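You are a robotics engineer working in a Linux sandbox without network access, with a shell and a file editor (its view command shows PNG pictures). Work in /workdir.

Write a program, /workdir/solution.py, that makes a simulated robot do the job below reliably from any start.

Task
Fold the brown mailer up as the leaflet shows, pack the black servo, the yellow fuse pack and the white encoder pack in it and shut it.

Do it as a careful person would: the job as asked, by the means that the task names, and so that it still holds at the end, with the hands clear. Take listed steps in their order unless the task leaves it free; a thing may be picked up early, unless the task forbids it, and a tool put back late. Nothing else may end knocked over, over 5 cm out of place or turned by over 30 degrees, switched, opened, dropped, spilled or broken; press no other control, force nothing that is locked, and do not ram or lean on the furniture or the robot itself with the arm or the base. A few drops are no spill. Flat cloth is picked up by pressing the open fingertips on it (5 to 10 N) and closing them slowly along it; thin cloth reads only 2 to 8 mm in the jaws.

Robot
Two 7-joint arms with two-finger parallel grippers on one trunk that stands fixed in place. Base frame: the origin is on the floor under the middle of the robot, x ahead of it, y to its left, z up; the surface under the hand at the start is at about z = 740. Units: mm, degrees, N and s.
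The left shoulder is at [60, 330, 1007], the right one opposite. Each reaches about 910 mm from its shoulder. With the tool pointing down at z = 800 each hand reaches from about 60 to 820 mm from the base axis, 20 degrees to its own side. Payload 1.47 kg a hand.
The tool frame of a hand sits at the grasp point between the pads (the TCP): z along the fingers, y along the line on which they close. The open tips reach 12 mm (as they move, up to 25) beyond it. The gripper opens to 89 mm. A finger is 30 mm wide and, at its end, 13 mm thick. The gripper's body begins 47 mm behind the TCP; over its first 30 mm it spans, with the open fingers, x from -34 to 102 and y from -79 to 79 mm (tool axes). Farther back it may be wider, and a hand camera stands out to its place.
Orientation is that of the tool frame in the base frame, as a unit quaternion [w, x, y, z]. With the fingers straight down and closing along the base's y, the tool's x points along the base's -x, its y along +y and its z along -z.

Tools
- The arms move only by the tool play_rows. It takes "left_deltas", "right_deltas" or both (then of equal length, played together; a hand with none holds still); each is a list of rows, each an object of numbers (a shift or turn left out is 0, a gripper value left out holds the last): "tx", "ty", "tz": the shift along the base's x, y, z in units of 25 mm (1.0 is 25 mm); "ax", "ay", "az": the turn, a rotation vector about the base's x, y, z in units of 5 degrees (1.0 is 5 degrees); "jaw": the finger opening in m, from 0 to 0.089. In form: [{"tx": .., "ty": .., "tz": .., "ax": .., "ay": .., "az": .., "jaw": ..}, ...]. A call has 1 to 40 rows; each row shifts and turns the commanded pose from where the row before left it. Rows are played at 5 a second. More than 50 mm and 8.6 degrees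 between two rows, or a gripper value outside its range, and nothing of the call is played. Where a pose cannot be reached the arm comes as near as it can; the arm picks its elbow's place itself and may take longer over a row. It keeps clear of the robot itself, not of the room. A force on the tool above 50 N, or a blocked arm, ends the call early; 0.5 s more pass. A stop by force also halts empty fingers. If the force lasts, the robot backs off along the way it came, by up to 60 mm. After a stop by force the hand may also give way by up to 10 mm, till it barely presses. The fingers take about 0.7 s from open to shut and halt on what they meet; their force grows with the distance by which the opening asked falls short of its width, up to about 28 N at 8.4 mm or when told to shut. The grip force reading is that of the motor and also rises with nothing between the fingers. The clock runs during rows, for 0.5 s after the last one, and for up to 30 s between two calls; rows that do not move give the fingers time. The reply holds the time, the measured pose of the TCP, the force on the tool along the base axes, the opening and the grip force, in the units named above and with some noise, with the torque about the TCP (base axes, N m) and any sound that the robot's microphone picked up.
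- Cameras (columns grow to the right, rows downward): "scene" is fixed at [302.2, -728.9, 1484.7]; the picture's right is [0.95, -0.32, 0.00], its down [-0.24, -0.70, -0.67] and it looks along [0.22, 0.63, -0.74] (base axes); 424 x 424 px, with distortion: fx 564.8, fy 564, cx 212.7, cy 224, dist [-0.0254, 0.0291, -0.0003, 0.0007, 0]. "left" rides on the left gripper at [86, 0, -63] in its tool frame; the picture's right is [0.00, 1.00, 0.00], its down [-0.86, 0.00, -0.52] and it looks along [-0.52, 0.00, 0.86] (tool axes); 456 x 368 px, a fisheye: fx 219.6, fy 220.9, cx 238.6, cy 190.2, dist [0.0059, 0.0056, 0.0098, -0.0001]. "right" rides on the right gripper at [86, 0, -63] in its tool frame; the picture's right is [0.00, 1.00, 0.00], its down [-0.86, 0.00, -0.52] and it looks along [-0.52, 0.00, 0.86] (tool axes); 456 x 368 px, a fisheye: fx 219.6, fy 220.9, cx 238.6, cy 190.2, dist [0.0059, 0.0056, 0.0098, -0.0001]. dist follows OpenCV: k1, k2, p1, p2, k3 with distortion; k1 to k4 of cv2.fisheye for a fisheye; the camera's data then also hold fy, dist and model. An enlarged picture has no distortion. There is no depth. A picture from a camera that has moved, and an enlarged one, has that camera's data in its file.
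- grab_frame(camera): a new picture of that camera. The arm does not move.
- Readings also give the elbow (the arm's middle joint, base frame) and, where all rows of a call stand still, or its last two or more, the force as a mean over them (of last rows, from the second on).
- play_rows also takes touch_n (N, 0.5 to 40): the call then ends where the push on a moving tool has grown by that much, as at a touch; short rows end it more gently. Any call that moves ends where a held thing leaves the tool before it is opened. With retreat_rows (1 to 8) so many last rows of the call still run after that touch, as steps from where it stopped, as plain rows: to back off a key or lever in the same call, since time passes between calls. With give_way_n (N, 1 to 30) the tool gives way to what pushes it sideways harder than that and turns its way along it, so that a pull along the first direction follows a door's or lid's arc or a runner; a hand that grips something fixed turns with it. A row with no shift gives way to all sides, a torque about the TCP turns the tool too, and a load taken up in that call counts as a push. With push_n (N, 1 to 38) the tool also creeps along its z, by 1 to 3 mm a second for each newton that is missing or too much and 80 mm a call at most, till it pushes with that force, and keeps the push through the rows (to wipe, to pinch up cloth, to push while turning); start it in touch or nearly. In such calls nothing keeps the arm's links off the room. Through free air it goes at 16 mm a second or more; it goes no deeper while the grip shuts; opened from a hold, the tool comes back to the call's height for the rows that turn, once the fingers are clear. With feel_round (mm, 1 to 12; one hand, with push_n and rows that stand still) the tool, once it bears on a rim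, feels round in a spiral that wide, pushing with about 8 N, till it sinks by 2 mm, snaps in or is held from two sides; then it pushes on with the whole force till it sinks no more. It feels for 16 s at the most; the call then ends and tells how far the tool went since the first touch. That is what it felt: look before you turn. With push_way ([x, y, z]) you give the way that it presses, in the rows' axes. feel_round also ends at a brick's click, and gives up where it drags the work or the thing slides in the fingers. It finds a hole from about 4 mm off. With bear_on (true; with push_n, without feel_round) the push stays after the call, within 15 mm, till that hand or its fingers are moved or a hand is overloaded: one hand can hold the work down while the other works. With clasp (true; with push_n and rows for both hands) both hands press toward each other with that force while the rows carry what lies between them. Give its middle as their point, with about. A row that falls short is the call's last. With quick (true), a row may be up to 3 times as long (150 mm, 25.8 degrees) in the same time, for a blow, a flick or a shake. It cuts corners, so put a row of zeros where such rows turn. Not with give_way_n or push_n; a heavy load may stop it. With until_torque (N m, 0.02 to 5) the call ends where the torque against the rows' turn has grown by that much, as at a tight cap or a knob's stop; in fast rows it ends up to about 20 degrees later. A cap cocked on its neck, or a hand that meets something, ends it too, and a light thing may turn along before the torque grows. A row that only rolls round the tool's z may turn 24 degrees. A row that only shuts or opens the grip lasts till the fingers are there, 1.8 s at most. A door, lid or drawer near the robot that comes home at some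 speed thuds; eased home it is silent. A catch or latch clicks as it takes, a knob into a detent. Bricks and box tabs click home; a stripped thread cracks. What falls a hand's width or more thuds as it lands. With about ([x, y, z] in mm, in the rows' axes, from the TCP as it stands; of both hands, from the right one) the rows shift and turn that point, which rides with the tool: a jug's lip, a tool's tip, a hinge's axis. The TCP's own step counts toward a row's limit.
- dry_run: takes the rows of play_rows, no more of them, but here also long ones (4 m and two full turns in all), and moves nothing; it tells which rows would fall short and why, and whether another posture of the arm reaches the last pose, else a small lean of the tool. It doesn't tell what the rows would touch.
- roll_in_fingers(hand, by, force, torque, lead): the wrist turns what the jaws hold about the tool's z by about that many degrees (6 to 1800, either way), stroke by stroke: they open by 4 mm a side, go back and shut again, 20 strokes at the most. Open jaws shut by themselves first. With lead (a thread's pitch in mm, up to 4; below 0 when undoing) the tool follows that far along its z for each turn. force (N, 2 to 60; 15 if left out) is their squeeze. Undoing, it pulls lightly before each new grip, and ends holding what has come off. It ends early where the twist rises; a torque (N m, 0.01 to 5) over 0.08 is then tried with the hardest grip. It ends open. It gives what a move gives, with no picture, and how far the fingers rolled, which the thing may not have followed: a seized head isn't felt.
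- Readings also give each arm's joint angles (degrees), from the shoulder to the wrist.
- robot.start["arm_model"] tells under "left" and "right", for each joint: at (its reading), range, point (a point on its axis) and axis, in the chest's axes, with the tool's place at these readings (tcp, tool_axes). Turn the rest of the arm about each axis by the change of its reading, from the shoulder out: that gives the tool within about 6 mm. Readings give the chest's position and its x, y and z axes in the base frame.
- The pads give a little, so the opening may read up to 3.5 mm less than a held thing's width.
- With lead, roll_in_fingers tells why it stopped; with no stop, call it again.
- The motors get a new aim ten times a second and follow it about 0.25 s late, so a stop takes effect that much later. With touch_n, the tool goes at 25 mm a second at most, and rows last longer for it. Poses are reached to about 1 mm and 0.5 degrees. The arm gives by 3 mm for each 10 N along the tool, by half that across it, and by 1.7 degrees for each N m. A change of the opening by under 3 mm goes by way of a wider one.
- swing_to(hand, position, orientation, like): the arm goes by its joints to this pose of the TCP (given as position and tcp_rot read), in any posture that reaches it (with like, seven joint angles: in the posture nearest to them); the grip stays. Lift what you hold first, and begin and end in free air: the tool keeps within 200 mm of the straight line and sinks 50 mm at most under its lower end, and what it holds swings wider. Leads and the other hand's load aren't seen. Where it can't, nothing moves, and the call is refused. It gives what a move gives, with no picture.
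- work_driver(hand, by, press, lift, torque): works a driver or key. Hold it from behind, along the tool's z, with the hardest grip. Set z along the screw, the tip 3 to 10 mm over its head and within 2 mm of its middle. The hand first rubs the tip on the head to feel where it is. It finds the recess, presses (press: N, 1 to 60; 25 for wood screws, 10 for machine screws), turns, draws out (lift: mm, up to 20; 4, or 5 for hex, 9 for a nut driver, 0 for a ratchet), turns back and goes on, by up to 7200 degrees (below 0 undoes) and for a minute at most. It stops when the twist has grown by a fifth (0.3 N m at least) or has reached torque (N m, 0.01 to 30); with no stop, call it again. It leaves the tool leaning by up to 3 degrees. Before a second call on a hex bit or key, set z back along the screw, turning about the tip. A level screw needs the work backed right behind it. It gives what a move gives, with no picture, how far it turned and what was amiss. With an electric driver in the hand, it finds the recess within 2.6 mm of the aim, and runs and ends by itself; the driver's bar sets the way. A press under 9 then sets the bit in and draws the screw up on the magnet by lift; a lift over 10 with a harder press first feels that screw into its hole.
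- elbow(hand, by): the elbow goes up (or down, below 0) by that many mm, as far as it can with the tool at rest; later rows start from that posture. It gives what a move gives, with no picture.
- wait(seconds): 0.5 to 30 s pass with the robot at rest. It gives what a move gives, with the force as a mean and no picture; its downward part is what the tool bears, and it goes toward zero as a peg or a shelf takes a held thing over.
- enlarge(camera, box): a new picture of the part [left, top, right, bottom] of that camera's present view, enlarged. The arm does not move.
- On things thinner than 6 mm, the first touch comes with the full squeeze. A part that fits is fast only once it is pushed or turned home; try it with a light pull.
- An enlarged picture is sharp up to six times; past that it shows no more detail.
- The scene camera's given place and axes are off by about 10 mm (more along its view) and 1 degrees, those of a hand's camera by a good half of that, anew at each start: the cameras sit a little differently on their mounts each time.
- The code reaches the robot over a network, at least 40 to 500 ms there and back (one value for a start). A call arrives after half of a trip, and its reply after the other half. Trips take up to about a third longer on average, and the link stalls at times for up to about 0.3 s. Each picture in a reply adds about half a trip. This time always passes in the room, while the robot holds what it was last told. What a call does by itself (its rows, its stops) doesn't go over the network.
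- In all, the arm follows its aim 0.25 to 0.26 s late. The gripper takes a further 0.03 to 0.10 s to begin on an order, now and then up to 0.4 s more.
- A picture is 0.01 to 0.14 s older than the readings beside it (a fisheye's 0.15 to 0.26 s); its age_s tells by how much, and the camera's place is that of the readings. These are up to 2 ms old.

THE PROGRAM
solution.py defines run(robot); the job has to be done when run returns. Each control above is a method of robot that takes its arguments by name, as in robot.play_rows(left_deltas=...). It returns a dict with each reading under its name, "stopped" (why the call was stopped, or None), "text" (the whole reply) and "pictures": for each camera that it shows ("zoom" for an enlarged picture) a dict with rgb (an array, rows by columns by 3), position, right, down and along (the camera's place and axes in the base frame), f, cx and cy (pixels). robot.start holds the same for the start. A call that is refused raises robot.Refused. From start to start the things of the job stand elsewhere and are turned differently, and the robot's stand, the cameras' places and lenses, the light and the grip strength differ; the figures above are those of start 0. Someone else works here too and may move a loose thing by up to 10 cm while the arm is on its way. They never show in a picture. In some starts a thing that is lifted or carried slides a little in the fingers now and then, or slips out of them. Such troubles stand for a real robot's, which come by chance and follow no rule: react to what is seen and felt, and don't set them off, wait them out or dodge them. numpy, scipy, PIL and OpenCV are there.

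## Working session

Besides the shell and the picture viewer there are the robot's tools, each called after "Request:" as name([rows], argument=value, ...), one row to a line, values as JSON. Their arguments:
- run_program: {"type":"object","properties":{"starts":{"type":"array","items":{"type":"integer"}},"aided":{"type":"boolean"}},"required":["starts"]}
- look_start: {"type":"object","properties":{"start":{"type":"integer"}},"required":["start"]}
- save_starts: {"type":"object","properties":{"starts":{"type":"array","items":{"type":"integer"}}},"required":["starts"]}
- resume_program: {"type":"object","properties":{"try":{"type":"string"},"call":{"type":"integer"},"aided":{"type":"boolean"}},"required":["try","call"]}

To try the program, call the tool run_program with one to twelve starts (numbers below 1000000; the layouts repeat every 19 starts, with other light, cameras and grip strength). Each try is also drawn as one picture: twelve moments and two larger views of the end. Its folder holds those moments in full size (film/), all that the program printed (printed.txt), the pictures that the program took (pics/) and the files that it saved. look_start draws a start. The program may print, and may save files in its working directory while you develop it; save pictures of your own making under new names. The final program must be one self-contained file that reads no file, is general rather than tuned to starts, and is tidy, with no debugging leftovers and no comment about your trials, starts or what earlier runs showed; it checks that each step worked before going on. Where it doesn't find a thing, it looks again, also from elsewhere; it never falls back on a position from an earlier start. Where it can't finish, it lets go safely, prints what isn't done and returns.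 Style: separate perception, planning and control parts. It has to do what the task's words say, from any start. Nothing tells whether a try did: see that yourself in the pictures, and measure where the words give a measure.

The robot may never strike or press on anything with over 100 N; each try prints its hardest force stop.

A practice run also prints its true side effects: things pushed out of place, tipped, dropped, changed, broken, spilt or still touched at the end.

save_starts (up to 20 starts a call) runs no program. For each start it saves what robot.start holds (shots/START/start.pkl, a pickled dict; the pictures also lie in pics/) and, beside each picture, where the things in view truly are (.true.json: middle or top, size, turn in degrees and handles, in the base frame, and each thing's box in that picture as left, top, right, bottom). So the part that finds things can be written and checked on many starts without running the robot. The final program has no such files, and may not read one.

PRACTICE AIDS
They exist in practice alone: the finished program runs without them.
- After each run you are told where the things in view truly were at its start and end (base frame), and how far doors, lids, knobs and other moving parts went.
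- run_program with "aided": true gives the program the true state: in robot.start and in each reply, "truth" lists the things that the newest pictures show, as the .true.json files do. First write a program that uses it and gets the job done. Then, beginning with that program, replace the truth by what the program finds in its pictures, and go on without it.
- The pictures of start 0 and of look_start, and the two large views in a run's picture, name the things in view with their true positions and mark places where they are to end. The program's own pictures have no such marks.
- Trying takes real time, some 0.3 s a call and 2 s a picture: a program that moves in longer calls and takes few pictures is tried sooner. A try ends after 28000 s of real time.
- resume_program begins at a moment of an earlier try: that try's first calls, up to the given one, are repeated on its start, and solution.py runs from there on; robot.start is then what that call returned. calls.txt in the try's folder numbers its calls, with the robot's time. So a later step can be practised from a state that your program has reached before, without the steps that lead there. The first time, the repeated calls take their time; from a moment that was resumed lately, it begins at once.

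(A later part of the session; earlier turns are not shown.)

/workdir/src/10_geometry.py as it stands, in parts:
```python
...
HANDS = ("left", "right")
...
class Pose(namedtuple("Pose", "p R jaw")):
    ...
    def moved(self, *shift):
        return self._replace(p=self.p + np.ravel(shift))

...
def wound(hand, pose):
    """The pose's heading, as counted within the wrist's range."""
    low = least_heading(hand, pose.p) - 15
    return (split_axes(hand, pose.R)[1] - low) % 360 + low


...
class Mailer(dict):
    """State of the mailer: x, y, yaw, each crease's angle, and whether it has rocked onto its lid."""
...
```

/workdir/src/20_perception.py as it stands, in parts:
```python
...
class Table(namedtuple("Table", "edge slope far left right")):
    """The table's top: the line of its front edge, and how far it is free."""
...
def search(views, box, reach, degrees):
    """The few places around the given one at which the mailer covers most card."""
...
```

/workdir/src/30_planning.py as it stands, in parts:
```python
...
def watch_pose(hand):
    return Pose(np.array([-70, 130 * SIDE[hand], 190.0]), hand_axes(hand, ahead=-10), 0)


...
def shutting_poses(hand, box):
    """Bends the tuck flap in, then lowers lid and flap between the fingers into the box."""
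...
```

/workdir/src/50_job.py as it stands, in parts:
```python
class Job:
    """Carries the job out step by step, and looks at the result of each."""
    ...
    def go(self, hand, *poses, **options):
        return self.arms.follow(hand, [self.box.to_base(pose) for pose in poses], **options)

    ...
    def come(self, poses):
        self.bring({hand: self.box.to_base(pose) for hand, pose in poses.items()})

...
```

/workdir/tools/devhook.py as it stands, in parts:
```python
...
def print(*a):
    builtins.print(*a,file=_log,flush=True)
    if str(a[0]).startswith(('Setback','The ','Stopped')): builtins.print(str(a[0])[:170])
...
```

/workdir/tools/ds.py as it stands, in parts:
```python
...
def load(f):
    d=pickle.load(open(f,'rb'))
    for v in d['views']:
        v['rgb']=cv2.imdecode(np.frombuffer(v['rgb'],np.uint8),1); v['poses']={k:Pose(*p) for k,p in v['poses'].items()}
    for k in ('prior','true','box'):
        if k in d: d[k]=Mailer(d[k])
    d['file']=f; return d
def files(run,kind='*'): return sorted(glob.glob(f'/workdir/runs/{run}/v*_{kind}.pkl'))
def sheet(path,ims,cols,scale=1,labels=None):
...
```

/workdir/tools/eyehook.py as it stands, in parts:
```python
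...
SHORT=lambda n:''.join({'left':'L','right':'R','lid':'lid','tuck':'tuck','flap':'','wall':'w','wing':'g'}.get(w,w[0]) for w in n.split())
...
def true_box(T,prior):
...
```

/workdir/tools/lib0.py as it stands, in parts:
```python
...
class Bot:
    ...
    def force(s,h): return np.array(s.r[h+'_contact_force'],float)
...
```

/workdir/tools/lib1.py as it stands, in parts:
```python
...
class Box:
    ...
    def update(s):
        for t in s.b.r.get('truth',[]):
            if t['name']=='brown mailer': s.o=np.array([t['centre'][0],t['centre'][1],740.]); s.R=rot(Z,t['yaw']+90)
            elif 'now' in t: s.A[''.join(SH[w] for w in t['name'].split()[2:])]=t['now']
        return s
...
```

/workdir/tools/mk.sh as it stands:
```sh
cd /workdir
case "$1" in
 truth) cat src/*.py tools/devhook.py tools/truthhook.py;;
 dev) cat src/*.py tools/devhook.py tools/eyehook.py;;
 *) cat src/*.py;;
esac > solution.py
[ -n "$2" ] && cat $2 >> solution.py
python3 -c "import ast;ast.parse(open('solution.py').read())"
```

View /workdir/runs/054_start4/film.png

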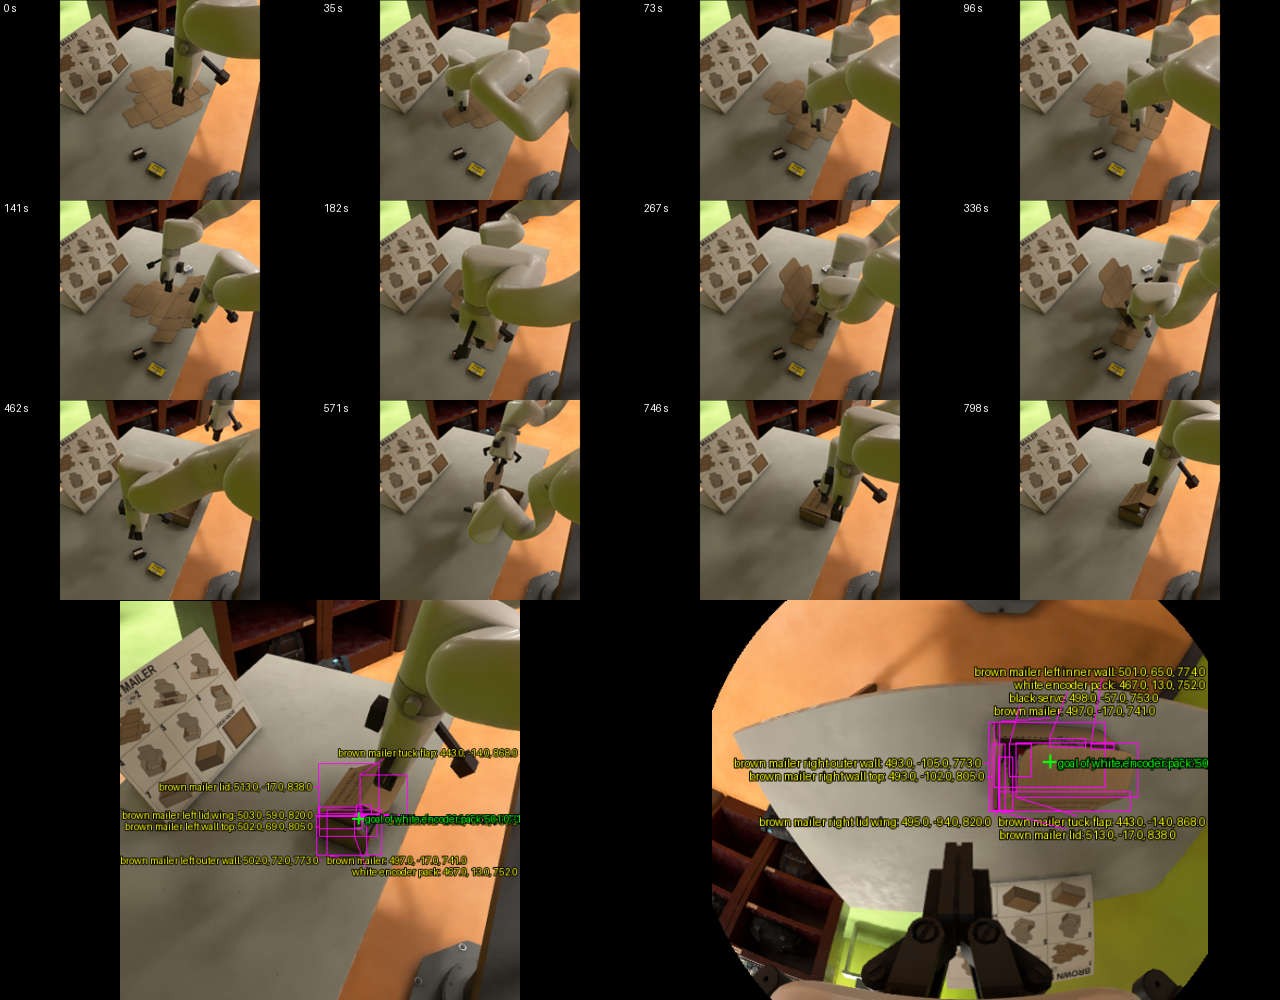

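```bash
cd /workdir; for s in 0 1 4 6 9 10 12 13 14 17; do echo "== $s"; grep -v "held thing left\|^   Q\|swing" runs/054_start$s/log.txt | sed -n '/## shut the lid/,$p' | head -4 | sed -E 's/ [LR](fe|be|ow|wt|iw)[=+-][-0-9]+//g' | cut -c1-200; done; grep -n "" runs/054_start4/calls.txt | awk -F'[ :]+' '$0~/ 6[5-7][0-9]\.[0-9]/' | cut -c1-260 | head -20; ls runs/054_start4/film
```

```text
== 0
## shut the lid t755
  v57 t766 ag0.98 (470.6,-19.4,2.2) bw=84 fw=88 Llidg=96 Rlidg=91 tuck=50 | err [ 1.3 -0.7  0.2]
  v58 t796 ag0.98 (465.6,-20.3,2.1) bw=85 fw=86 Llidg=96 Rlidg=91 tuck=88 lid=94 | err [ 0.7 -0.2  0.2]
The mailer is folded, packed and shut.
== 1
## shut the lid t629
  v47 t639 ag0.96 (480.4,36.6,3.1) bw=83 fw=89 Llidg=96 Rlidg=94 tuck=50 | err [ 0.1  0.6 -0.1]
  v48 t668 ag0.97 (479.6,37.0,3.3) bw=85 fw=87 Llidg=96 Rlidg=94 tuck=88 lid=89 | err [0.1 0.7 0.1]
The mailer is folded, packed and shut.
== 4
## shut the lid t641
  v52 t651 ag0.98 (469.0,-17.6,-2.3) bw=83 fw=86 Llidg=96 Rlidg=91 tuck=48 | err [-2.1  0.8 -0.5]
   ! t663 [] [[0.0, 1.0, -1.0], [-4.0, -8.0, 22.0]]
  v53 t678 ag0.92 (474.7,-16.5,-2.0) bw=84 fw=86 Llidg=96 Rlidg=91 tuck=88 lid=56 | err [-1.8  0.8 -0. ] tuck+42
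== 6
## shut the lid t694
  v52 t704 ag0.91 (476.6,-15.0,-4.5) bw=84 fw=89 Llidg=94 Rlidg=92 tuck=49 | err [-1.3  0.8 -0.6]
  v53 t733 ag0.97 (483.5,-17.6,-4.4) bw=85 fw=87 Llidg=94 Rlidg=92 tuck=88 lid=94 | err [ 0.1  0.1 -0.3] lid+4
The mailer is folded, packed and shut.
== 9
## shut the lid t601
  v47 t612 ag0.98 (481.1,-37.0,-0.6) bw=83 fw=87 Llidg=93 Rlidg=92 tuck=47 | err [ 1.  -0.3 -0.3]
  v48 t639 ag0.97 (479.4,-38.2,-0.4) bw=85 fw=85 Llidg=93 Rlidg=92 tuck=88 lid=96 | err [0.6 0.  0.3]
The mailer is folded, packed and shut.
== 10
## shut the lid t738
  v57 t748 ag0.97 (464.9,-16.9,0.8) bw=82 fw=87 Llidg=96 Rlidg=99 tuck=46 | err [ 1.1  0.7 -0.1]
  v58 t776 ag0.96 (468.9,-17.8,0.9) bw=84 fw=86 Llidg=96 Rlidg=99 tuck=88 lid=96 | err [ 0.6  0.3 -0. ] lid+6
The mailer is folded, packed and shut.
== 12
## shut the lid t708
  v54 t719 ag0.89 (485.7,-0.4,1.7) bw=84 fw=87 Llidg=94 Rlidg=93 tuck=48 | err [2.3 1.  1.1]
  v55 t749 ag0.95 (482.8,-1.3,2.1) bw=84 fw=86 Llidg=94 Rlidg=93 tuck=88 lid=89 | err [-0.3 -0.3  0.2]
The mailer is folded, packed and shut.
== 13
## shut the lid t682
  v49 t694 ag0.78 (464.2,-14.1,-0.1) bw=84 fw=87 Llidg=93 Rlidg=95 tuck=47 | err [-0.9  2.9  0. ] Rlidg+4
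  v50 t723 ag0.97 (461.3,-15.1,0.1) bw=86 fw=85 Llidg=93 Rlidg=95 tuck=88 lid=93 | err [-0.8  1.7 -0.2] Rlidg+4
The mailer is folded, packed and shut.
== 14
## shut the lid t965
  v67 t976 ag0.96 (474.1,-19.0,0.6) bw=84 fw=88 Llidg=95 Rlidg=96 tuck=51 | err [ 0.8  1.2 -0.2] Rlidg+5
  v68 t1008 ag0.97 (471.6,-19.5,0.8) bw=85 fw=86 Llidg=95 Rlidg=96 tuck=88 lid=94 | err [0.9 0.4 0.1] Rlidg+5
The mailer is folded, packed and shut.
== 17
## shut the lid t718
  v62 t728 ag0.89 (476.1,-23.3,2.2) bw=84 fw=87 Llidg=95 Rlidg=94 tuck=48 | err [ 0.3  1.  -0.7]
  v63 t756 ag0.98 (476.4,-23.1,2.3) bw=85 fw=85 Llidg=95 Rlidg=94 tuck=88 lid=94 | err [0.8 0.8 0.2]
The mailer is folded, packed and shut.
379:379 650.7 s play_rows
380:380 650.8 s grab_frame
381:381 651.0 s grab_frame
382:382 652.7 s play_rows
383:383 657.7 s play_rows
384:384 658.9 s play_rows
385:385 663.0 s play_rows
386:386 664.8 s play_rows
387:387 667.0 s play_rows
388:388 670.6 s wait
389:389 671.8 s play_rows
390:390 674.2 s play_rows
391:391 676.3 s swing_to
392:392 678.2 s play_rows
393:393 678.3 s grab_frame
394:394 678.4 s grab_frame
00_0s.png
01_35s.png
02_73s.png
03_96s.png
04_141s.png
05_182s.png
06_267s.png
07_336s.png
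08_462s.png
09_571s.png
10_746s.png
11_798s.png
```

```bash
cd /workdir; cat > /tmp/x_shut.py <<'EOF'


def run(robot):
    job=Job(robot); E=job.eyes; A=job.arms
    E.mounts,E.whites,t=STATE['eyes']; E.table=Table(*t); job.box=Mailer(STATE['box']); job.done={'survey'}
    for h in HANDS: A.heading[h]=wound(h,A.aim[h])
    def show(tag):
        r=robot.grab_frame(camera='left'); T={t['name']:t for t in r.get('truth',[])}; r=robot.grab_frame(camera='scene'); T.update({t['name']:t for t in r.get('truth',[])})
        b=true_box(T,job.box); print(tag,'F',A.force('right').round(),'(%.1f %.1f %.1f)'%(b['x'],b['y'],b['yaw']),*['%s=%.1f'%(SHORT(k),b[k]) for k in ('front wall','back wall','lid','tuck flap','left lid wing','right lid wing','rocked')])
    hand='right'; job.come({'left':watch_pose('left').moved(-20,60,-90)})
    bend, lower = shutting_poses(hand, job.box)
    job.go(hand, bend[0]); job.go(hand, *bend[1:], step=8, still=1); show('bent')
    for k,p in enumerate(lower):
        job.go(hand,p,step=8,still=1); show('lower%d'%k)
EOF
cat > tools/state.py <<'EOF'
import sys,pickle,glob,numpy as np
run,v=sys.argv[1:3]; d=pickle.load(open(glob.glob(f'/workdir/runs/{run}/v{int(v):03d}_*.pkl')[0],'rb'))
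L=lambda D:'{'+','.join('%r:np.array(%r)'%(k,[float(x) for x in a]) for k,a in D.items())+'}'
print('\nSTATE=dict(eyes=(%s,%s,%r),box=%r)'%(L(d['eyes'][0]),L(d['eyes'][1]),tuple(map(float,d['eyes'][2])),{k:float(x) for k,x in (d.get('found') or d['box']).items()}))
EOF
(python3 tools/state.py 054_start4 52; cat /tmp/x_shut.py) > /tmp/x.py; sh tools/mk.sh dev /tmp/x.py; python3 -c "
import cv2; a=cv2.imread('/workdir/runs/054_start4/film/10_746s.png'); print(a.shape); cv2.imwrite('/tmp/a.png',cv2.resize(a[150:350,150:350],None,fx=4,fy=4,interpolation=cv2.INTER_CUBIC))"
```

```text
(400, 640, 3)
```

Request:
resume_program(try="054_start4", call=381, aided=true)

```text
start 4: the program ran to its end; ended at 677 s after 50 calls; force stops 0; side effects: none; picture: runs/055_start4/film.png
truly, at the start (base frame, mm): brown mailer middle [559.0, -42.0, 741.0], turned -124.0 degrees; black servo middle [548.0, 271.0, 750.0], turned 51.0 degrees; brown mailer inside top [562.0, -44.0, 743.0], turned -124.0 degrees; yellow fuse pack middle [459.0, 298.0, 748.0], turned 174.0 degrees; white encoder pack middle [555.0, -302.0, 749.0], turned 59.0 degrees; brown mailer right wall top middle [472.0, -170.0, 741.0], turned to 0.0 degrees (shut 90.0, open 0.0); brown mailer right inner wall middle [453.0, -199.0, 741.0], turned to 0.0 degrees (shut 90.0, open 0.0); brown mailer right outer wall middle [491.0, -142.0, 741.0], turned to -0.0 degrees (shut 90.0, open 0.0); brown mailer right front ear middle [425.0, -85.0, 741.0], turned to -0.0 degrees (shut 90.0, open 0.0); brown mailer right back ear middle [569.0, -182.0, 741.0], turned to 0.0 degrees (shut 90.0, open 0.0); brown mailer front wall middle [486.0, 7.0, 741.0], turned to 0.0 degrees (shut 90.0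, open 0.0); brown mailer left front ear middle [548.0, 97.0, 741.0], turned to -0.0 degrees (shut 90.0, open 0.0); brown mailer back wall middle [632.0, -91.0, 741.0], turned to -0.0 degrees (shut 90.0, open 0.0); brown mailer right lid wing middle [647.0, -223.0, 741.0], turned to 0.0 degrees (shut 90.0, open 0.0); brown mailer left outer wall middle [626.0, 57.0, 741.0], turned to -0.0 degrees (shut 90.0, open 0.0); brown mailer left wall top middle [645.0, 86.0, 741.0], turned to 0.0 degrees (shut 90.0, open 0.0)
truly, at the end (base frame, mm): brown mailer middle [487.0, -16.0, 741.0], turned -92.0 degrees; black servo middle [481.0, -58.0, 753.0], turned 0.0 degrees; brown mailer inside top [491.0, -17.0, 743.0], turned -92.0 degrees; yellow fuse pack middle [501.0, 8.0, 751.0], turned 89.0 degrees; white encoder pack middle [459.0, 8.0, 752.0], turned 88.0 degrees; brown mailer front wall middle [399.0, -13.0, 742.0], turned to 1.2 degrees (shut 90.0, open 0.0); brown mailer left front ear middle [405.0, 97.0, 742.0], turned to 0.0 degrees (shut 90.0, open 0.0); brown mailer right front ear middle [396.0, -123.0, 742.0], turned to 0.0 degrees (shut 90.0, open 0.0); brown mailer left inner wall middle [495.0, 173.0, 742.0], turned to 0.1 degrees (shut 90.0, open 0.0); brown mailer left wall top middle [493.0, 138.0, 742.0], turned to -0.1 degrees (shut 90.0, open 0.0); brown mailer right outer wall middle [482.0, -136.0, 742.0], turned to 0.2 degrees (shut 90.0, open 0.0); brown mailer left outer wall middle [492.0, 104.0, 742.0], turned to 0.0 degrees (shut 90.0, open 0.0); brown mailer back wall middle [575.0, -20.0, 741.0], turned to -0.0 degrees (shut 90.0, open 0.0); brown mailer right wall top middle [481.0, -171.0, 742.0], turned to 0.4 degrees (shut 90.0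, open 0.0); brown mailer right back ear middle [569.0, -130.0, 742.0], turned to 0.2 degrees (shut 90.0, open 0.0); brown mailer left back ear middle [578.0, 90.0, 742.0], turned to 0.1 degrees (shut 90.0, open 0.0)
truly, parts that move: brown mailer right wall top turns from 90 (shut) to 0 (open) degrees: 0 at the start, 0 to 0.5 on the way, 0.4 at the end; brown mailer right inner wall turns from 90 (shut) to 0 (open) degrees: 0 at the start, 0 to 0 on the way, -0 at the end; brown mailer right outer wall turns from 90 (shut) to 0 (open) degrees: -0 at the start, -0.1 to 0.5 on the way, 0.2 at the end; brown mailer right front ear turns from 90 (shut) to 0 (open) degrees: -0 at the start, -0 to -0 on the way, 0 at the end; brown mailer right back ear turns from 90 (shut) to 0 (open) degrees: 0 at the start, 0 to 0.2 on the way, 0.2 at the end; brown mailer front wall turns from 90 (shut) to 0 (open) degrees: 0 at the start, 0 to 1.3 on the way, 1.2 at the end; brown mailer left front ear turns from 90 (shut) to 0 (open) degrees: -0 at the start, -0.1 to 0.1 on the way, 0 at the end; brown mailer back wall turns from 90 (shut) to 0 (open) degrees: -0 at the start, -0 to -0 on the way, -0 at the end
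```

```bash
cd /workdir; cat runs/055_start4/log.txt | cut -c1-200 | head -30; head -5 runs/055_start4/calls.txt; head -c 600 runs/055_start4/printed.txt
```

```text
bent F [ 0. -0.  0.] (487.0 -16.4 -2.3) fw=1.2 bw=-0.0 lid=0.0 tuck=47.9 Llidg=96.0 Rlidg=91.0 r=0.0
lower0 F [ 0. -0. -1.] (487.0 -16.4 -2.3) fw=1.2 bw=-0.0 lid=0.0 tuck=47.9 Llidg=96.0 Rlidg=91.0 r=0.0
lower1 F [-1. -0. -1.] (487.0 -16.4 -2.3) fw=1.2 bw=-0.0 lid=0.0 tuck=47.9 Llidg=96.0 Rlidg=91.0 r=0.0
lower2 F [-1. -0. -0.] (487.0 -16.4 -2.3) fw=1.2 bw=-0.0 lid=0.0 tuck=47.9 Llidg=96.0 Rlidg=91.0 r=0.0
lower3 F [-0. -1. -0.] (487.0 -16.4 -2.3) fw=1.2 bw=-0.0 lid=0.0 tuck=47.9 Llidg=96.0 Rlidg=91.0 r=0.0
lower4 F [-0.  0. -0.] (487.0 -16.4 -2.3) fw=1.2 bw=-0.0 lid=0.0 tuck=47.9 Llidg=96.0 Rlidg=91.0 r=0.0
lower5 F [ 0.  0. -0.] (487.0 -16.4 -2.3) fw=1.2 bw=-0.0 lid=0.0 tuck=47.9 Llidg=96.0 Rlidg=91.0 r=0.0
lower6 F [ 1. -0. -0.] (487.0 -16.4 -2.3) fw=1.2 bw=-0.0 lid=0.0 tuck=47.9 Llidg=96.0 Rlidg=91.0 r=0.0
lower7 F [-0.  0.  1.] (487.0 -16.4 -2.3) fw=1.2 bw=-0.0 lid=0.0 tuck=47.9 Llidg=96.0 Rlidg=91.0 r=0.0
lower8 F [-0.  1.  1.] (487.0 -16.4 -2.3) fw=1.2 bw=-0.0 lid=0.0 tuck=47.9 Llidg=96.0 Rlidg=91.0 r=0.0
lower9 F [0. 1. 1.] (487.0 -16.4 -2.3) fw=1.2 bw=-0.0 lid=0.0 tuck=47.9 Llidg=96.0 Rlidg=91.0 r=0.0
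lower10 F [-1.  0.  1.] (487.0 -16.4 -2.3) fw=1.2 bw=-0.0 lid=0.0 tuck=47.9 Llidg=96.0 Rlidg=91.0 r=0.0
lower11 F [0. 0. 0.] (487.0 -16.4 -2.3) fw=1.2 bw=-0.0 lid=0.0 tuck=47.9 Llidg=96.0 Rlidg=91.0 r=0.0
lower12 F [ 0.  0. -1.] (487.0 -16.4 -2.3) fw=1.2 bw=-0.0 lid=0.0 tuck=47.9 Llidg=96.0 Rlidg=91.0 r=0.0
lower13 F [ 0.  1. -0.] (487.0 -16.4 -2.3) fw=1.2 bw=-0.0 lid=0.0 tuck=47.9 Llidg=96.0 Rlidg=91.0 r=0.0
lower14 F [-0.  0. -0.] (487.0 -16.4 -2.3) fw=1.2 bw=-0.0 lid=0.0 tuck=47.9 Llidg=96.0 Rlidg=91.0 r=0.0
1 1.5 s swing_to
2 3.8 s swing_to
3 5.4 s play_rows
4 5.5 s grab_frame
5 5.7 s grab_frame
```

View /workdir/runs/055_start4/film.png

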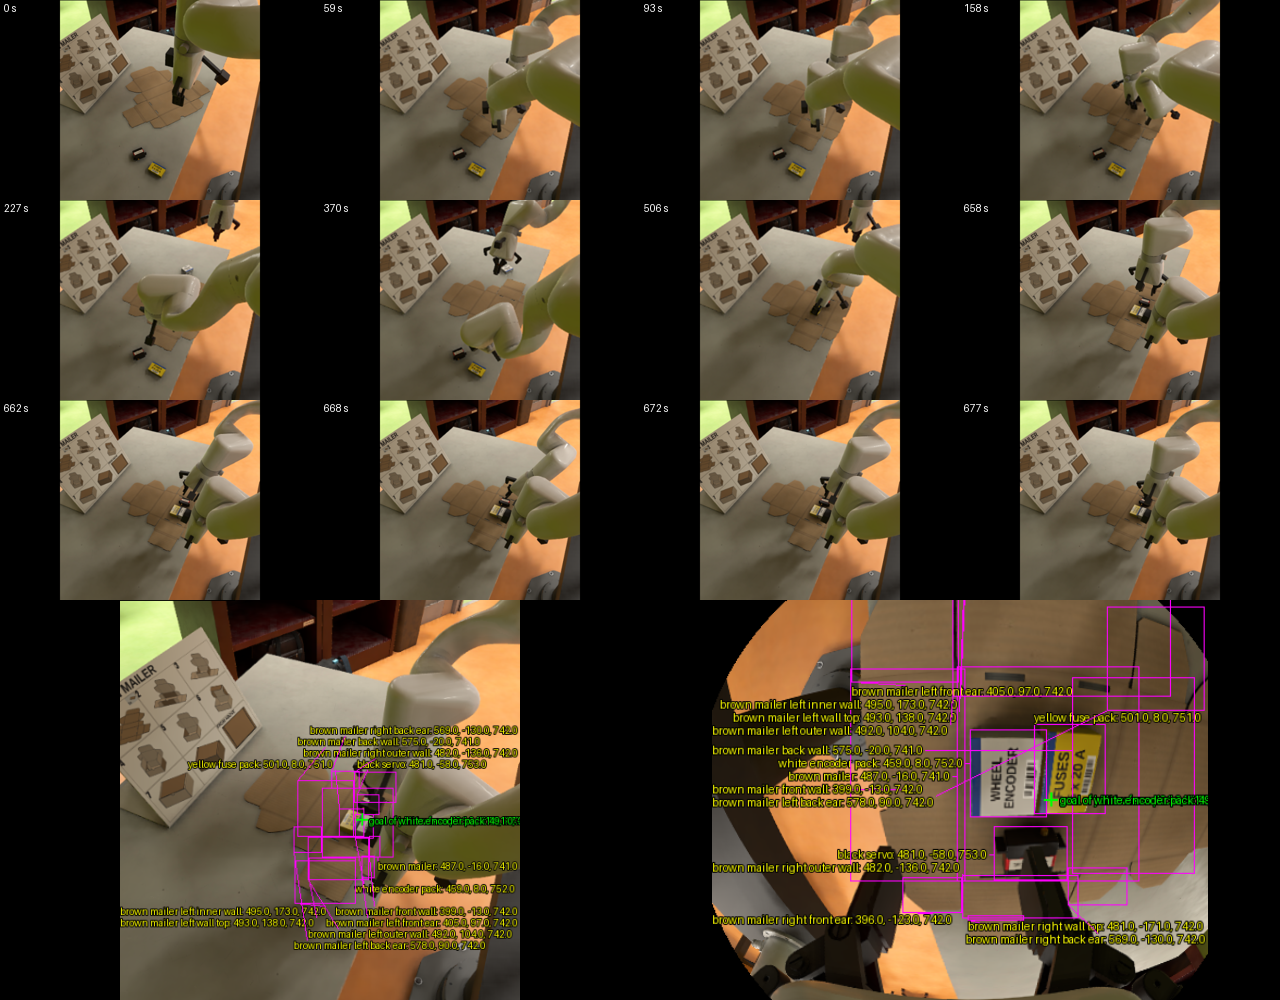

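```bash
cd /workdir; python3 -c "
exec(open('tools/ds.py').read())
a=cv2.imread('/workdir/runs/054_start4/film/10_746s.png')[...,::-1]; ims=[cv2.resize(np.uint8(255*(a[170:330,270:430]/255)**0.7),None,fx=3.5,fy=3.5,interpolation=cv2.INTER_CUBIC)]
for n in (52,53):
    d=load(glob.glob('/workdir/runs/054_start4/v%03d*'%n)[0])
    ims+=[cv2.resize(np.uint8(255*(v['rgb']/255)**0.7),None,fx=1.25,fy=1.25) for v in d['views']]
sheet('/tmp/a.png',ims,3)
for s in (0,1,4,6,9,10,12,13,14,17):
    F=files('054_start%d'%s,'track'); 
    for f in F:
        d=load(f)
        if d['loose']==('tuck flap',): 
            T=d['true']; print(s,*['%s=%.1f'%(SHORT(k),T[k]) for k in ('front wall','back wall','lid','tuck flap','left lid wing','right lid wing','left wall top','left inner wall','right wall top','right inner wall')]); break
"; ls runs/054_start4/pics | head -3; ls runs/054_start4/pics | wc -l
```

```text
0 fw=87.8 bw=83.4 lid=0.1 tuck=49.6 Llidg=94.1 Rlidg=89.9 Lwt=84.1 Liw=95.2 Rwt=85.0 Riw=94.4
1 fw=88.9 bw=83.6 lid=-0.1 tuck=48.3 Llidg=92.9 Rlidg=94.0 Lwt=83.8 Liw=95.5 Rwt=81.5 Riw=97.8
4 fw=86.3 bw=84.1 lid=-0.4 tuck=47.2 Llidg=92.7 Rlidg=90.0 Lwt=82.4 Liw=96.9 Rwt=81.5 Riw=97.8
6 fw=88.8 bw=83.5 lid=0.9 tuck=47.5 Llidg=91.4 Rlidg=92.1 Lwt=82.5 Liw=96.8 Rwt=86.8 Riw=92.5
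9 fw=87.5 bw=83.5 lid=-0.7 tuck=47.5 Llidg=92.6 Rlidg=91.6 Lwt=83.5 Liw=95.8 Rwt=85.3 Riw=94.0
10 fw=87.0 bw=83.1 lid=-1.5 tuck=47.9 Llidg=94.6 Rlidg=97.2 Lwt=80.4 Liw=98.8 Rwt=80.6 Riw=98.7
12 fw=86.7 bw=83.6 lid=-1.3 tuck=49.3 Llidg=93.4 Rlidg=92.9 Lwt=84.5 Liw=94.9 Rwt=87.0 Riw=92.4
13 fw=87.2 bw=83.6 lid=1.3 tuck=47.7 Llidg=92.6 Rlidg=91.2 Lwt=83.4 Liw=95.9 Rwt=85.0 Riw=94.3
14 fw=87.9 bw=83.7 lid=1.4 tuck=47.2 Llidg=94.1 Rlidg=91.0 Lwt=85.6 Liw=93.7 Rwt=85.4 Riw=93.9
17 fw=87.1 bw=83.5 lid=0.8 tuck=47.2 Llidg=93.5 Rlidg=93.2 Lwt=84.2 Liw=95.1 Rwt=82.8 Riw=96.5
000_left.json
000_left.png
000_right.json
230
```

View /tmp/a.png

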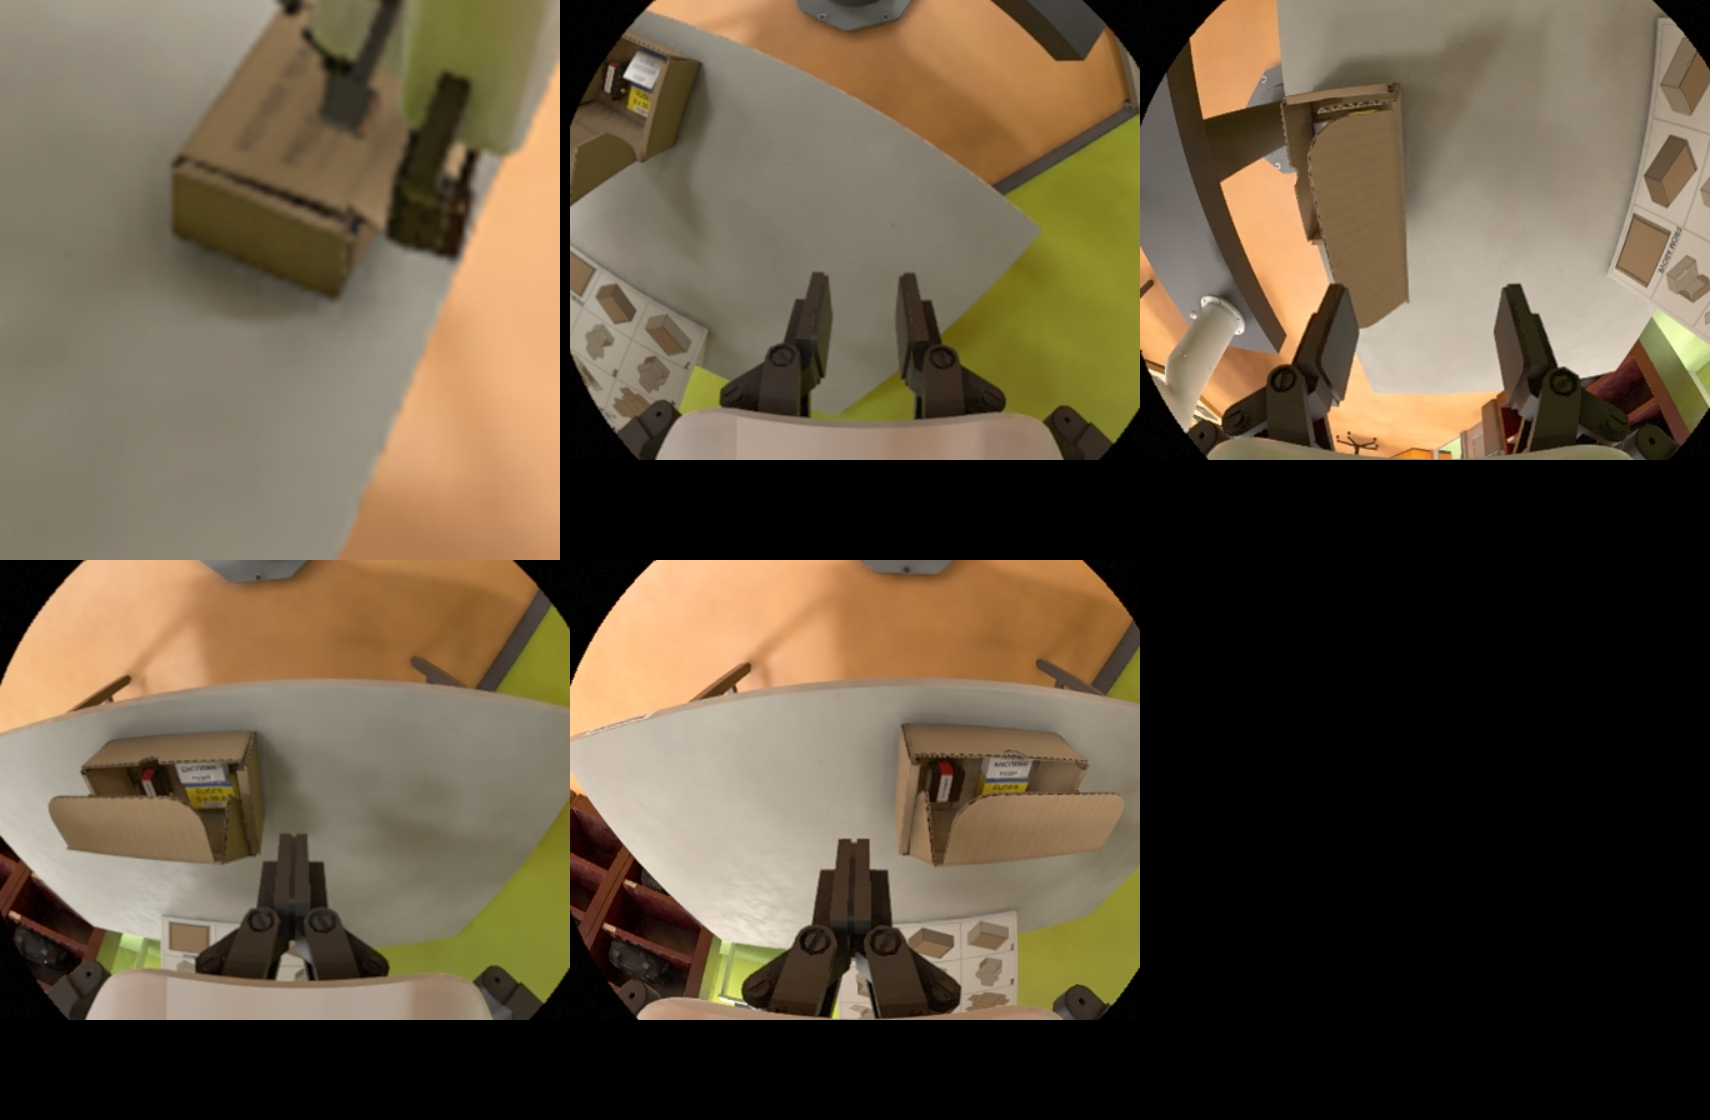

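```bash
cd /workdir; cat > tools/scan.py <<'EOF'
import sys,re,glob,numpy as np
for f in sorted(glob.glob(f'/workdir/runs/{sys.argv[1]}_start*/log.txt'),key=lambda f:int(f.split('start')[1].split('/')[0])):
    step=''; out=[]; n={}
    for l in open(f):
        l=l.rstrip()
        if l.startswith('##'): step=l[3:].rsplit(' t',1)[0].replace('the ',''); continue
        if l.startswith('   Q') or 'swing' in l or 'held thing left' in l and not l.startswith('Setback'): continue
        m=re.match(r'  (v\d+) t\d+ ag([\d.]+) (\S+) (.*?)(?:\| err \[(.*?)\](.*))?$',l)
        if m:
            n[step]=n.get(step,0)+1
            e=np.array((m[5] or '0 0 0').split(),float); big=[a for a in (m[6] or '').split() if re.match(r'(fw|bw|lid|tuck|r|.ow|.lidg)[+-]',a) and (abs(int(re.search(r'[+-]\d+',a)[0]))>5 or a[0]=='r')]
            if float(m[2])<0.76 or np.hypot(*e[:2])>3.6 or abs(e[2])>1.5 or big: out.append(f'{step}: {m[1]} ag{m[2]} {e} {" ".join(big)}')
        elif re.match(r'  v\d+ (black|yellow|white)',l):
            m=re.search(r'err \[(.*?)\]',l)
            if 'None' in l or m and (np.abs(np.array(m[1].split(),float))>[5,5,8]).any(): out.append(step+':'+l[:130])
        elif l.startswith('   !'):
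            if 'click' not in l or '[[' in l: out.append(step+':'+re.sub(r'\.0\b','',l[3:190]))
        elif l.startswith(('Setback','The att','Stopped')) or 'LOST' in l or 'packed' in l and 'False' in l: out.append(l[:150])
    print('==',f.split('/')[-2],{k:v for k,v in n.items() if v>4},*out,sep='\n  ' if out else ' ')
EOF
python3 tools/scan.py 054; grep -A1 -h "## raise the front" runs/054*/log.txt | grep -c .; for f in runs/054*/log.txt; do sed -n '/## raise the front/,/## raise the back/p' $f | grep "fw=[789]" | head -1 | cut -c1-150; done
```

```text
==
  054_start0
  {}
  roll left side in: v31 ag0.88 [ 4.2 -0.4  0.9] 
  bend tuck flap: v54 ag0.79 [ 3.8  0.2 -0.1] 
  bend tuck flap: v55 ag0.82 [ 5.  -0.1  0.3] 
==
  054_start1
  {}
  roll left side in:! t320 ['right hand out of reach, approached as far as the arm can: row 8 (row 8: the arm is stretched; short by 8 mm and 1 degrees)']
  roll right side in: v25 ag0.86 [5.7 1.6 0.4] 
==
  054_start4
  {'crease back wall': 9, 'shut lid': 11}
  raise front wall: v16 ag0.96 [-1.3  0.1 -0.1] fw+7
  shut lid:! t663 [] [[0, 1, -1], [-4, -8, 22]]
  shut lid: v53 ag0.92 [-1.8  0.8 -0. ] tuck+42
  The attempt to shut the lid didn't take.
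  shut lid: v54 ag0.94 [-2.   1.2 -0.1] tuck+42
  shut lid: v56 ag0.92 [-1.3  0.4  0.2] tuck+42
  The attempt to shut the lid didn't take.
  shut lid: v57 ag0.93 [-1.8  1.1 -0. ] tuck+41
  shut lid: v59 ag0.93 [-1.4  0.9  0.1] tuck+42
  The attempt to shut the lid didn't take.
  shut lid: v60 ag0.92 [-2.1  1.1 -0.2] tuck+42
  shut lid: v62 ag0.94 [-1.1  1.  -0. ] tuck+42
  The attempt to shut the lid didn't take.
  Stopped: couldn't shut the lid. Not done: shut the lid
== 054_start6 {'crease back wall': 6}
==
  054_start9
  {}
  roll right side in: v24 ag0.88 [ 4.  -0.1 -0.6] 
==
  054_start10
  {'crease back wall': 8}
  find mailer and things:  v4 yellow fuse pack ([552.0, 403.0, 75.0], (56, 36, 17)) err [-6.  2. -2.] tilt 0
  fold right lid wing in: v52 ag0.85 [ 4.2 -0.8  0.6] 
  fold right lid wing in: v53 ag0.88 [ 5.  -0.3  1. ] 
  shut lid: v58 ag0.96 [ 0.6  0.3 -0. ] lid+6
== 054_start12 {'crease back wall': 5}
== 054_start13 {}
==
  054_start14
  {'raise front wall': 11}
  Setback while trying to make room for the blank: stopped in row 5 (left hand): the held thing left the tool; the commanded pose is now the measured on
  The attempt to raise the front wall didn't take.
  raise front wall: v27 ag0.90 [ 1.   0.6 -0. ] fw-12
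  The attempt to raise the front wall didn't take.
  raise front wall: v28 ag0.89 [0.5 0.9 0. ] fw-8
  raise front wall: v29 ag0.91 [ 0.8  1.  -0. ] fw-8
  raise front wall:! t389 ['stopped in row 16 (right hand): the force on the tool passed its limit at 50 N (the readings are from after the stop); the commanded pose is now the measured one'] [[-8, 1, 5
  Setback while trying to raise the front wall: stopped in row 16 (right hand): the force on the tool passed its limit at 50 N (the readings are from af
  raise front wall: v30 ag0.91 [0.5 0.4 0.1] fw-7
  raise back wall: v31 ag0.84 [1.  1.5 0.1] fw-6
  roll left side in: v42 ag0.89 [ 5.3  0.5 -1. ] 
  roll right side in: v45 ag0.86 [7.6 0.4 0.8] 
  pack black servo: v48 ag0.96 [ 0.7  0.7 -0.1] fw-6
  pack yellow fuse pack: v52 ag0.95 [ 0.1  0.9 -0.1] fw-6
  pack white encoder pack: v56 ag0.95 [0.9 0.2 0.1] fw-6
==
  054_start17
  {'crease back wall': 7}
  roll left side in:! t378 ['right hand out of reach, approached as far as the arm can: row 8 (row 8: the arm is stretched; short by 12 mm and 2 degrees)']
  pack white encoder pack:  v40 white encoder pack None [585.0, -264.0, 749.0]
  pack white encoder pack:  v43 white encoder pack None [585.0, -264.0, 749.0]
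  Setback while trying to pack the white encoder pack: the white encoder pack is no longer where it was seen
     packed white encoder pack False [[2076, 1572], [2128, 1956], [0, 0]] (array([  93., -247.,    9.]), -19.0, 0)
  pack white encoder pack:  v48 white encoder pack ([591.0, -245.0, 134.0], (42, 19, 52)) err [  6.  19. -27.] tilt 0
29
  v20 t229 ag0.95 (333.5,-79.1,0.5) bw=28 fw=86 Lfe=-13 Rfe=-13 | err [0.6 0.4 0.3] 
  v11 t128 ag0.97 (479.3,31.9,3.0) r=1 bw=25 fw=85 Lfe=-13 Rfe=-12 | err [ 1.   1.2 -0. ] 
  v20 t233 ag0.96 (386.3,-37.4,-1.2) bw=29 fw=85 Lfe=-12 Rfe=-11 | err [1.  0.3 0.2] 
  v18 t201 ag0.97 (484.8,0.1,0.6) bw=28 fw=85 Lfe=-13 Rfe=-12 | err [ 0.2 -0.   0.2] 
  v11 t129 ag0.96 (385.8,-37.1,-0.5) bw=29 fw=90 Lfe=-12 Rfe=-11 | err [ 0.2  1.6 -0.3] fw+5 Lfe-4
  v21 t248 ag0.96 (387.2,-41.0,0.2) bw=29 fw=83 Lfe=-13 Rfe=-12 | err [1.3 1.  0.2] fw-4
  v17 t192 ag0.96 (481.0,-24.3,3.4) bw=27 fw=88 Lfe=-12 Rfe=-12 | err [ 0.7  1.4 -0.1] 
  v16 t174 ag0.96 (482.4,-19.6,-0.8) bw=28 fw=90 Lfe=-11 Rfe=-11 | err [-1.3  0.1 -0.1] fw+7 Lfe-5 Rfe-5
  v16 t188 ag0.93 (480.3,-20.3,-0.6) r=1 bw=25 fw=84 Lfe=-12 Rfe=-12 | err [ 0.2  0.9 -0.1] 
  v11 t120 ag0.96 (481.7,-37.7,-0.9) bw=28 fw=87 Lfe=-13 Rfe=-12 | err [ 0.9 -0.1  0. ] 
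```

```bash
cd /workdir; ls; wc -l src/*.py tools/*.py; cat tools/mk.sh; ls -d runs/* 2>/dev/null | tail -15
```

```text
old
pics
runs
shots
solution.py
src
start0
tmp
tools
   298 src/10_geometry.py
   504 src/20_perception.py
   322 src/30_planning.py
   170 src/40_control.py
   609 src/50_job.py
    89 tools/chk.py
    38 tools/devhook.py
    41 tools/ds.py
     9 tools/ed.py
    54 tools/eyehook.py
   104 tools/lib0.py
    69 tools/lib1.py
     6 tools/mkcache.py
    94 tools/mock.py
    10 tools/mont.py
    11 tools/rect.py
    19 tools/scan.py
     4 tools/state.py
    18 tools/summ.py
    39 tools/t_things.py
    13 tools/t_track.py
    16 tools/t_track2.py
    51 tools/truthhook.py
  2588 total
cd /workdir
case "$1" in
 truth) cat src/*.py tools/devhook.py tools/truthhook.py;;
 dev) cat src/*.py tools/devhook.py tools/eyehook.py;;
 *) cat src/*.py;;
esac > solution.py
[ -n "$2" ] && cat $2 >> solution.py
python3 -c "import ast;ast.parse(open('solution.py').read())"
runs/052_start3
runs/052_start7
runs/052_start8
runs/053_start2
runs/054_start0
runs/054_start1
runs/054_start10
runs/054_start12
runs/054_start13
runs/054_start14
runs/054_start17
runs/054_start4
runs/054_start6
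runs/054_start9
runs/055_start4
```

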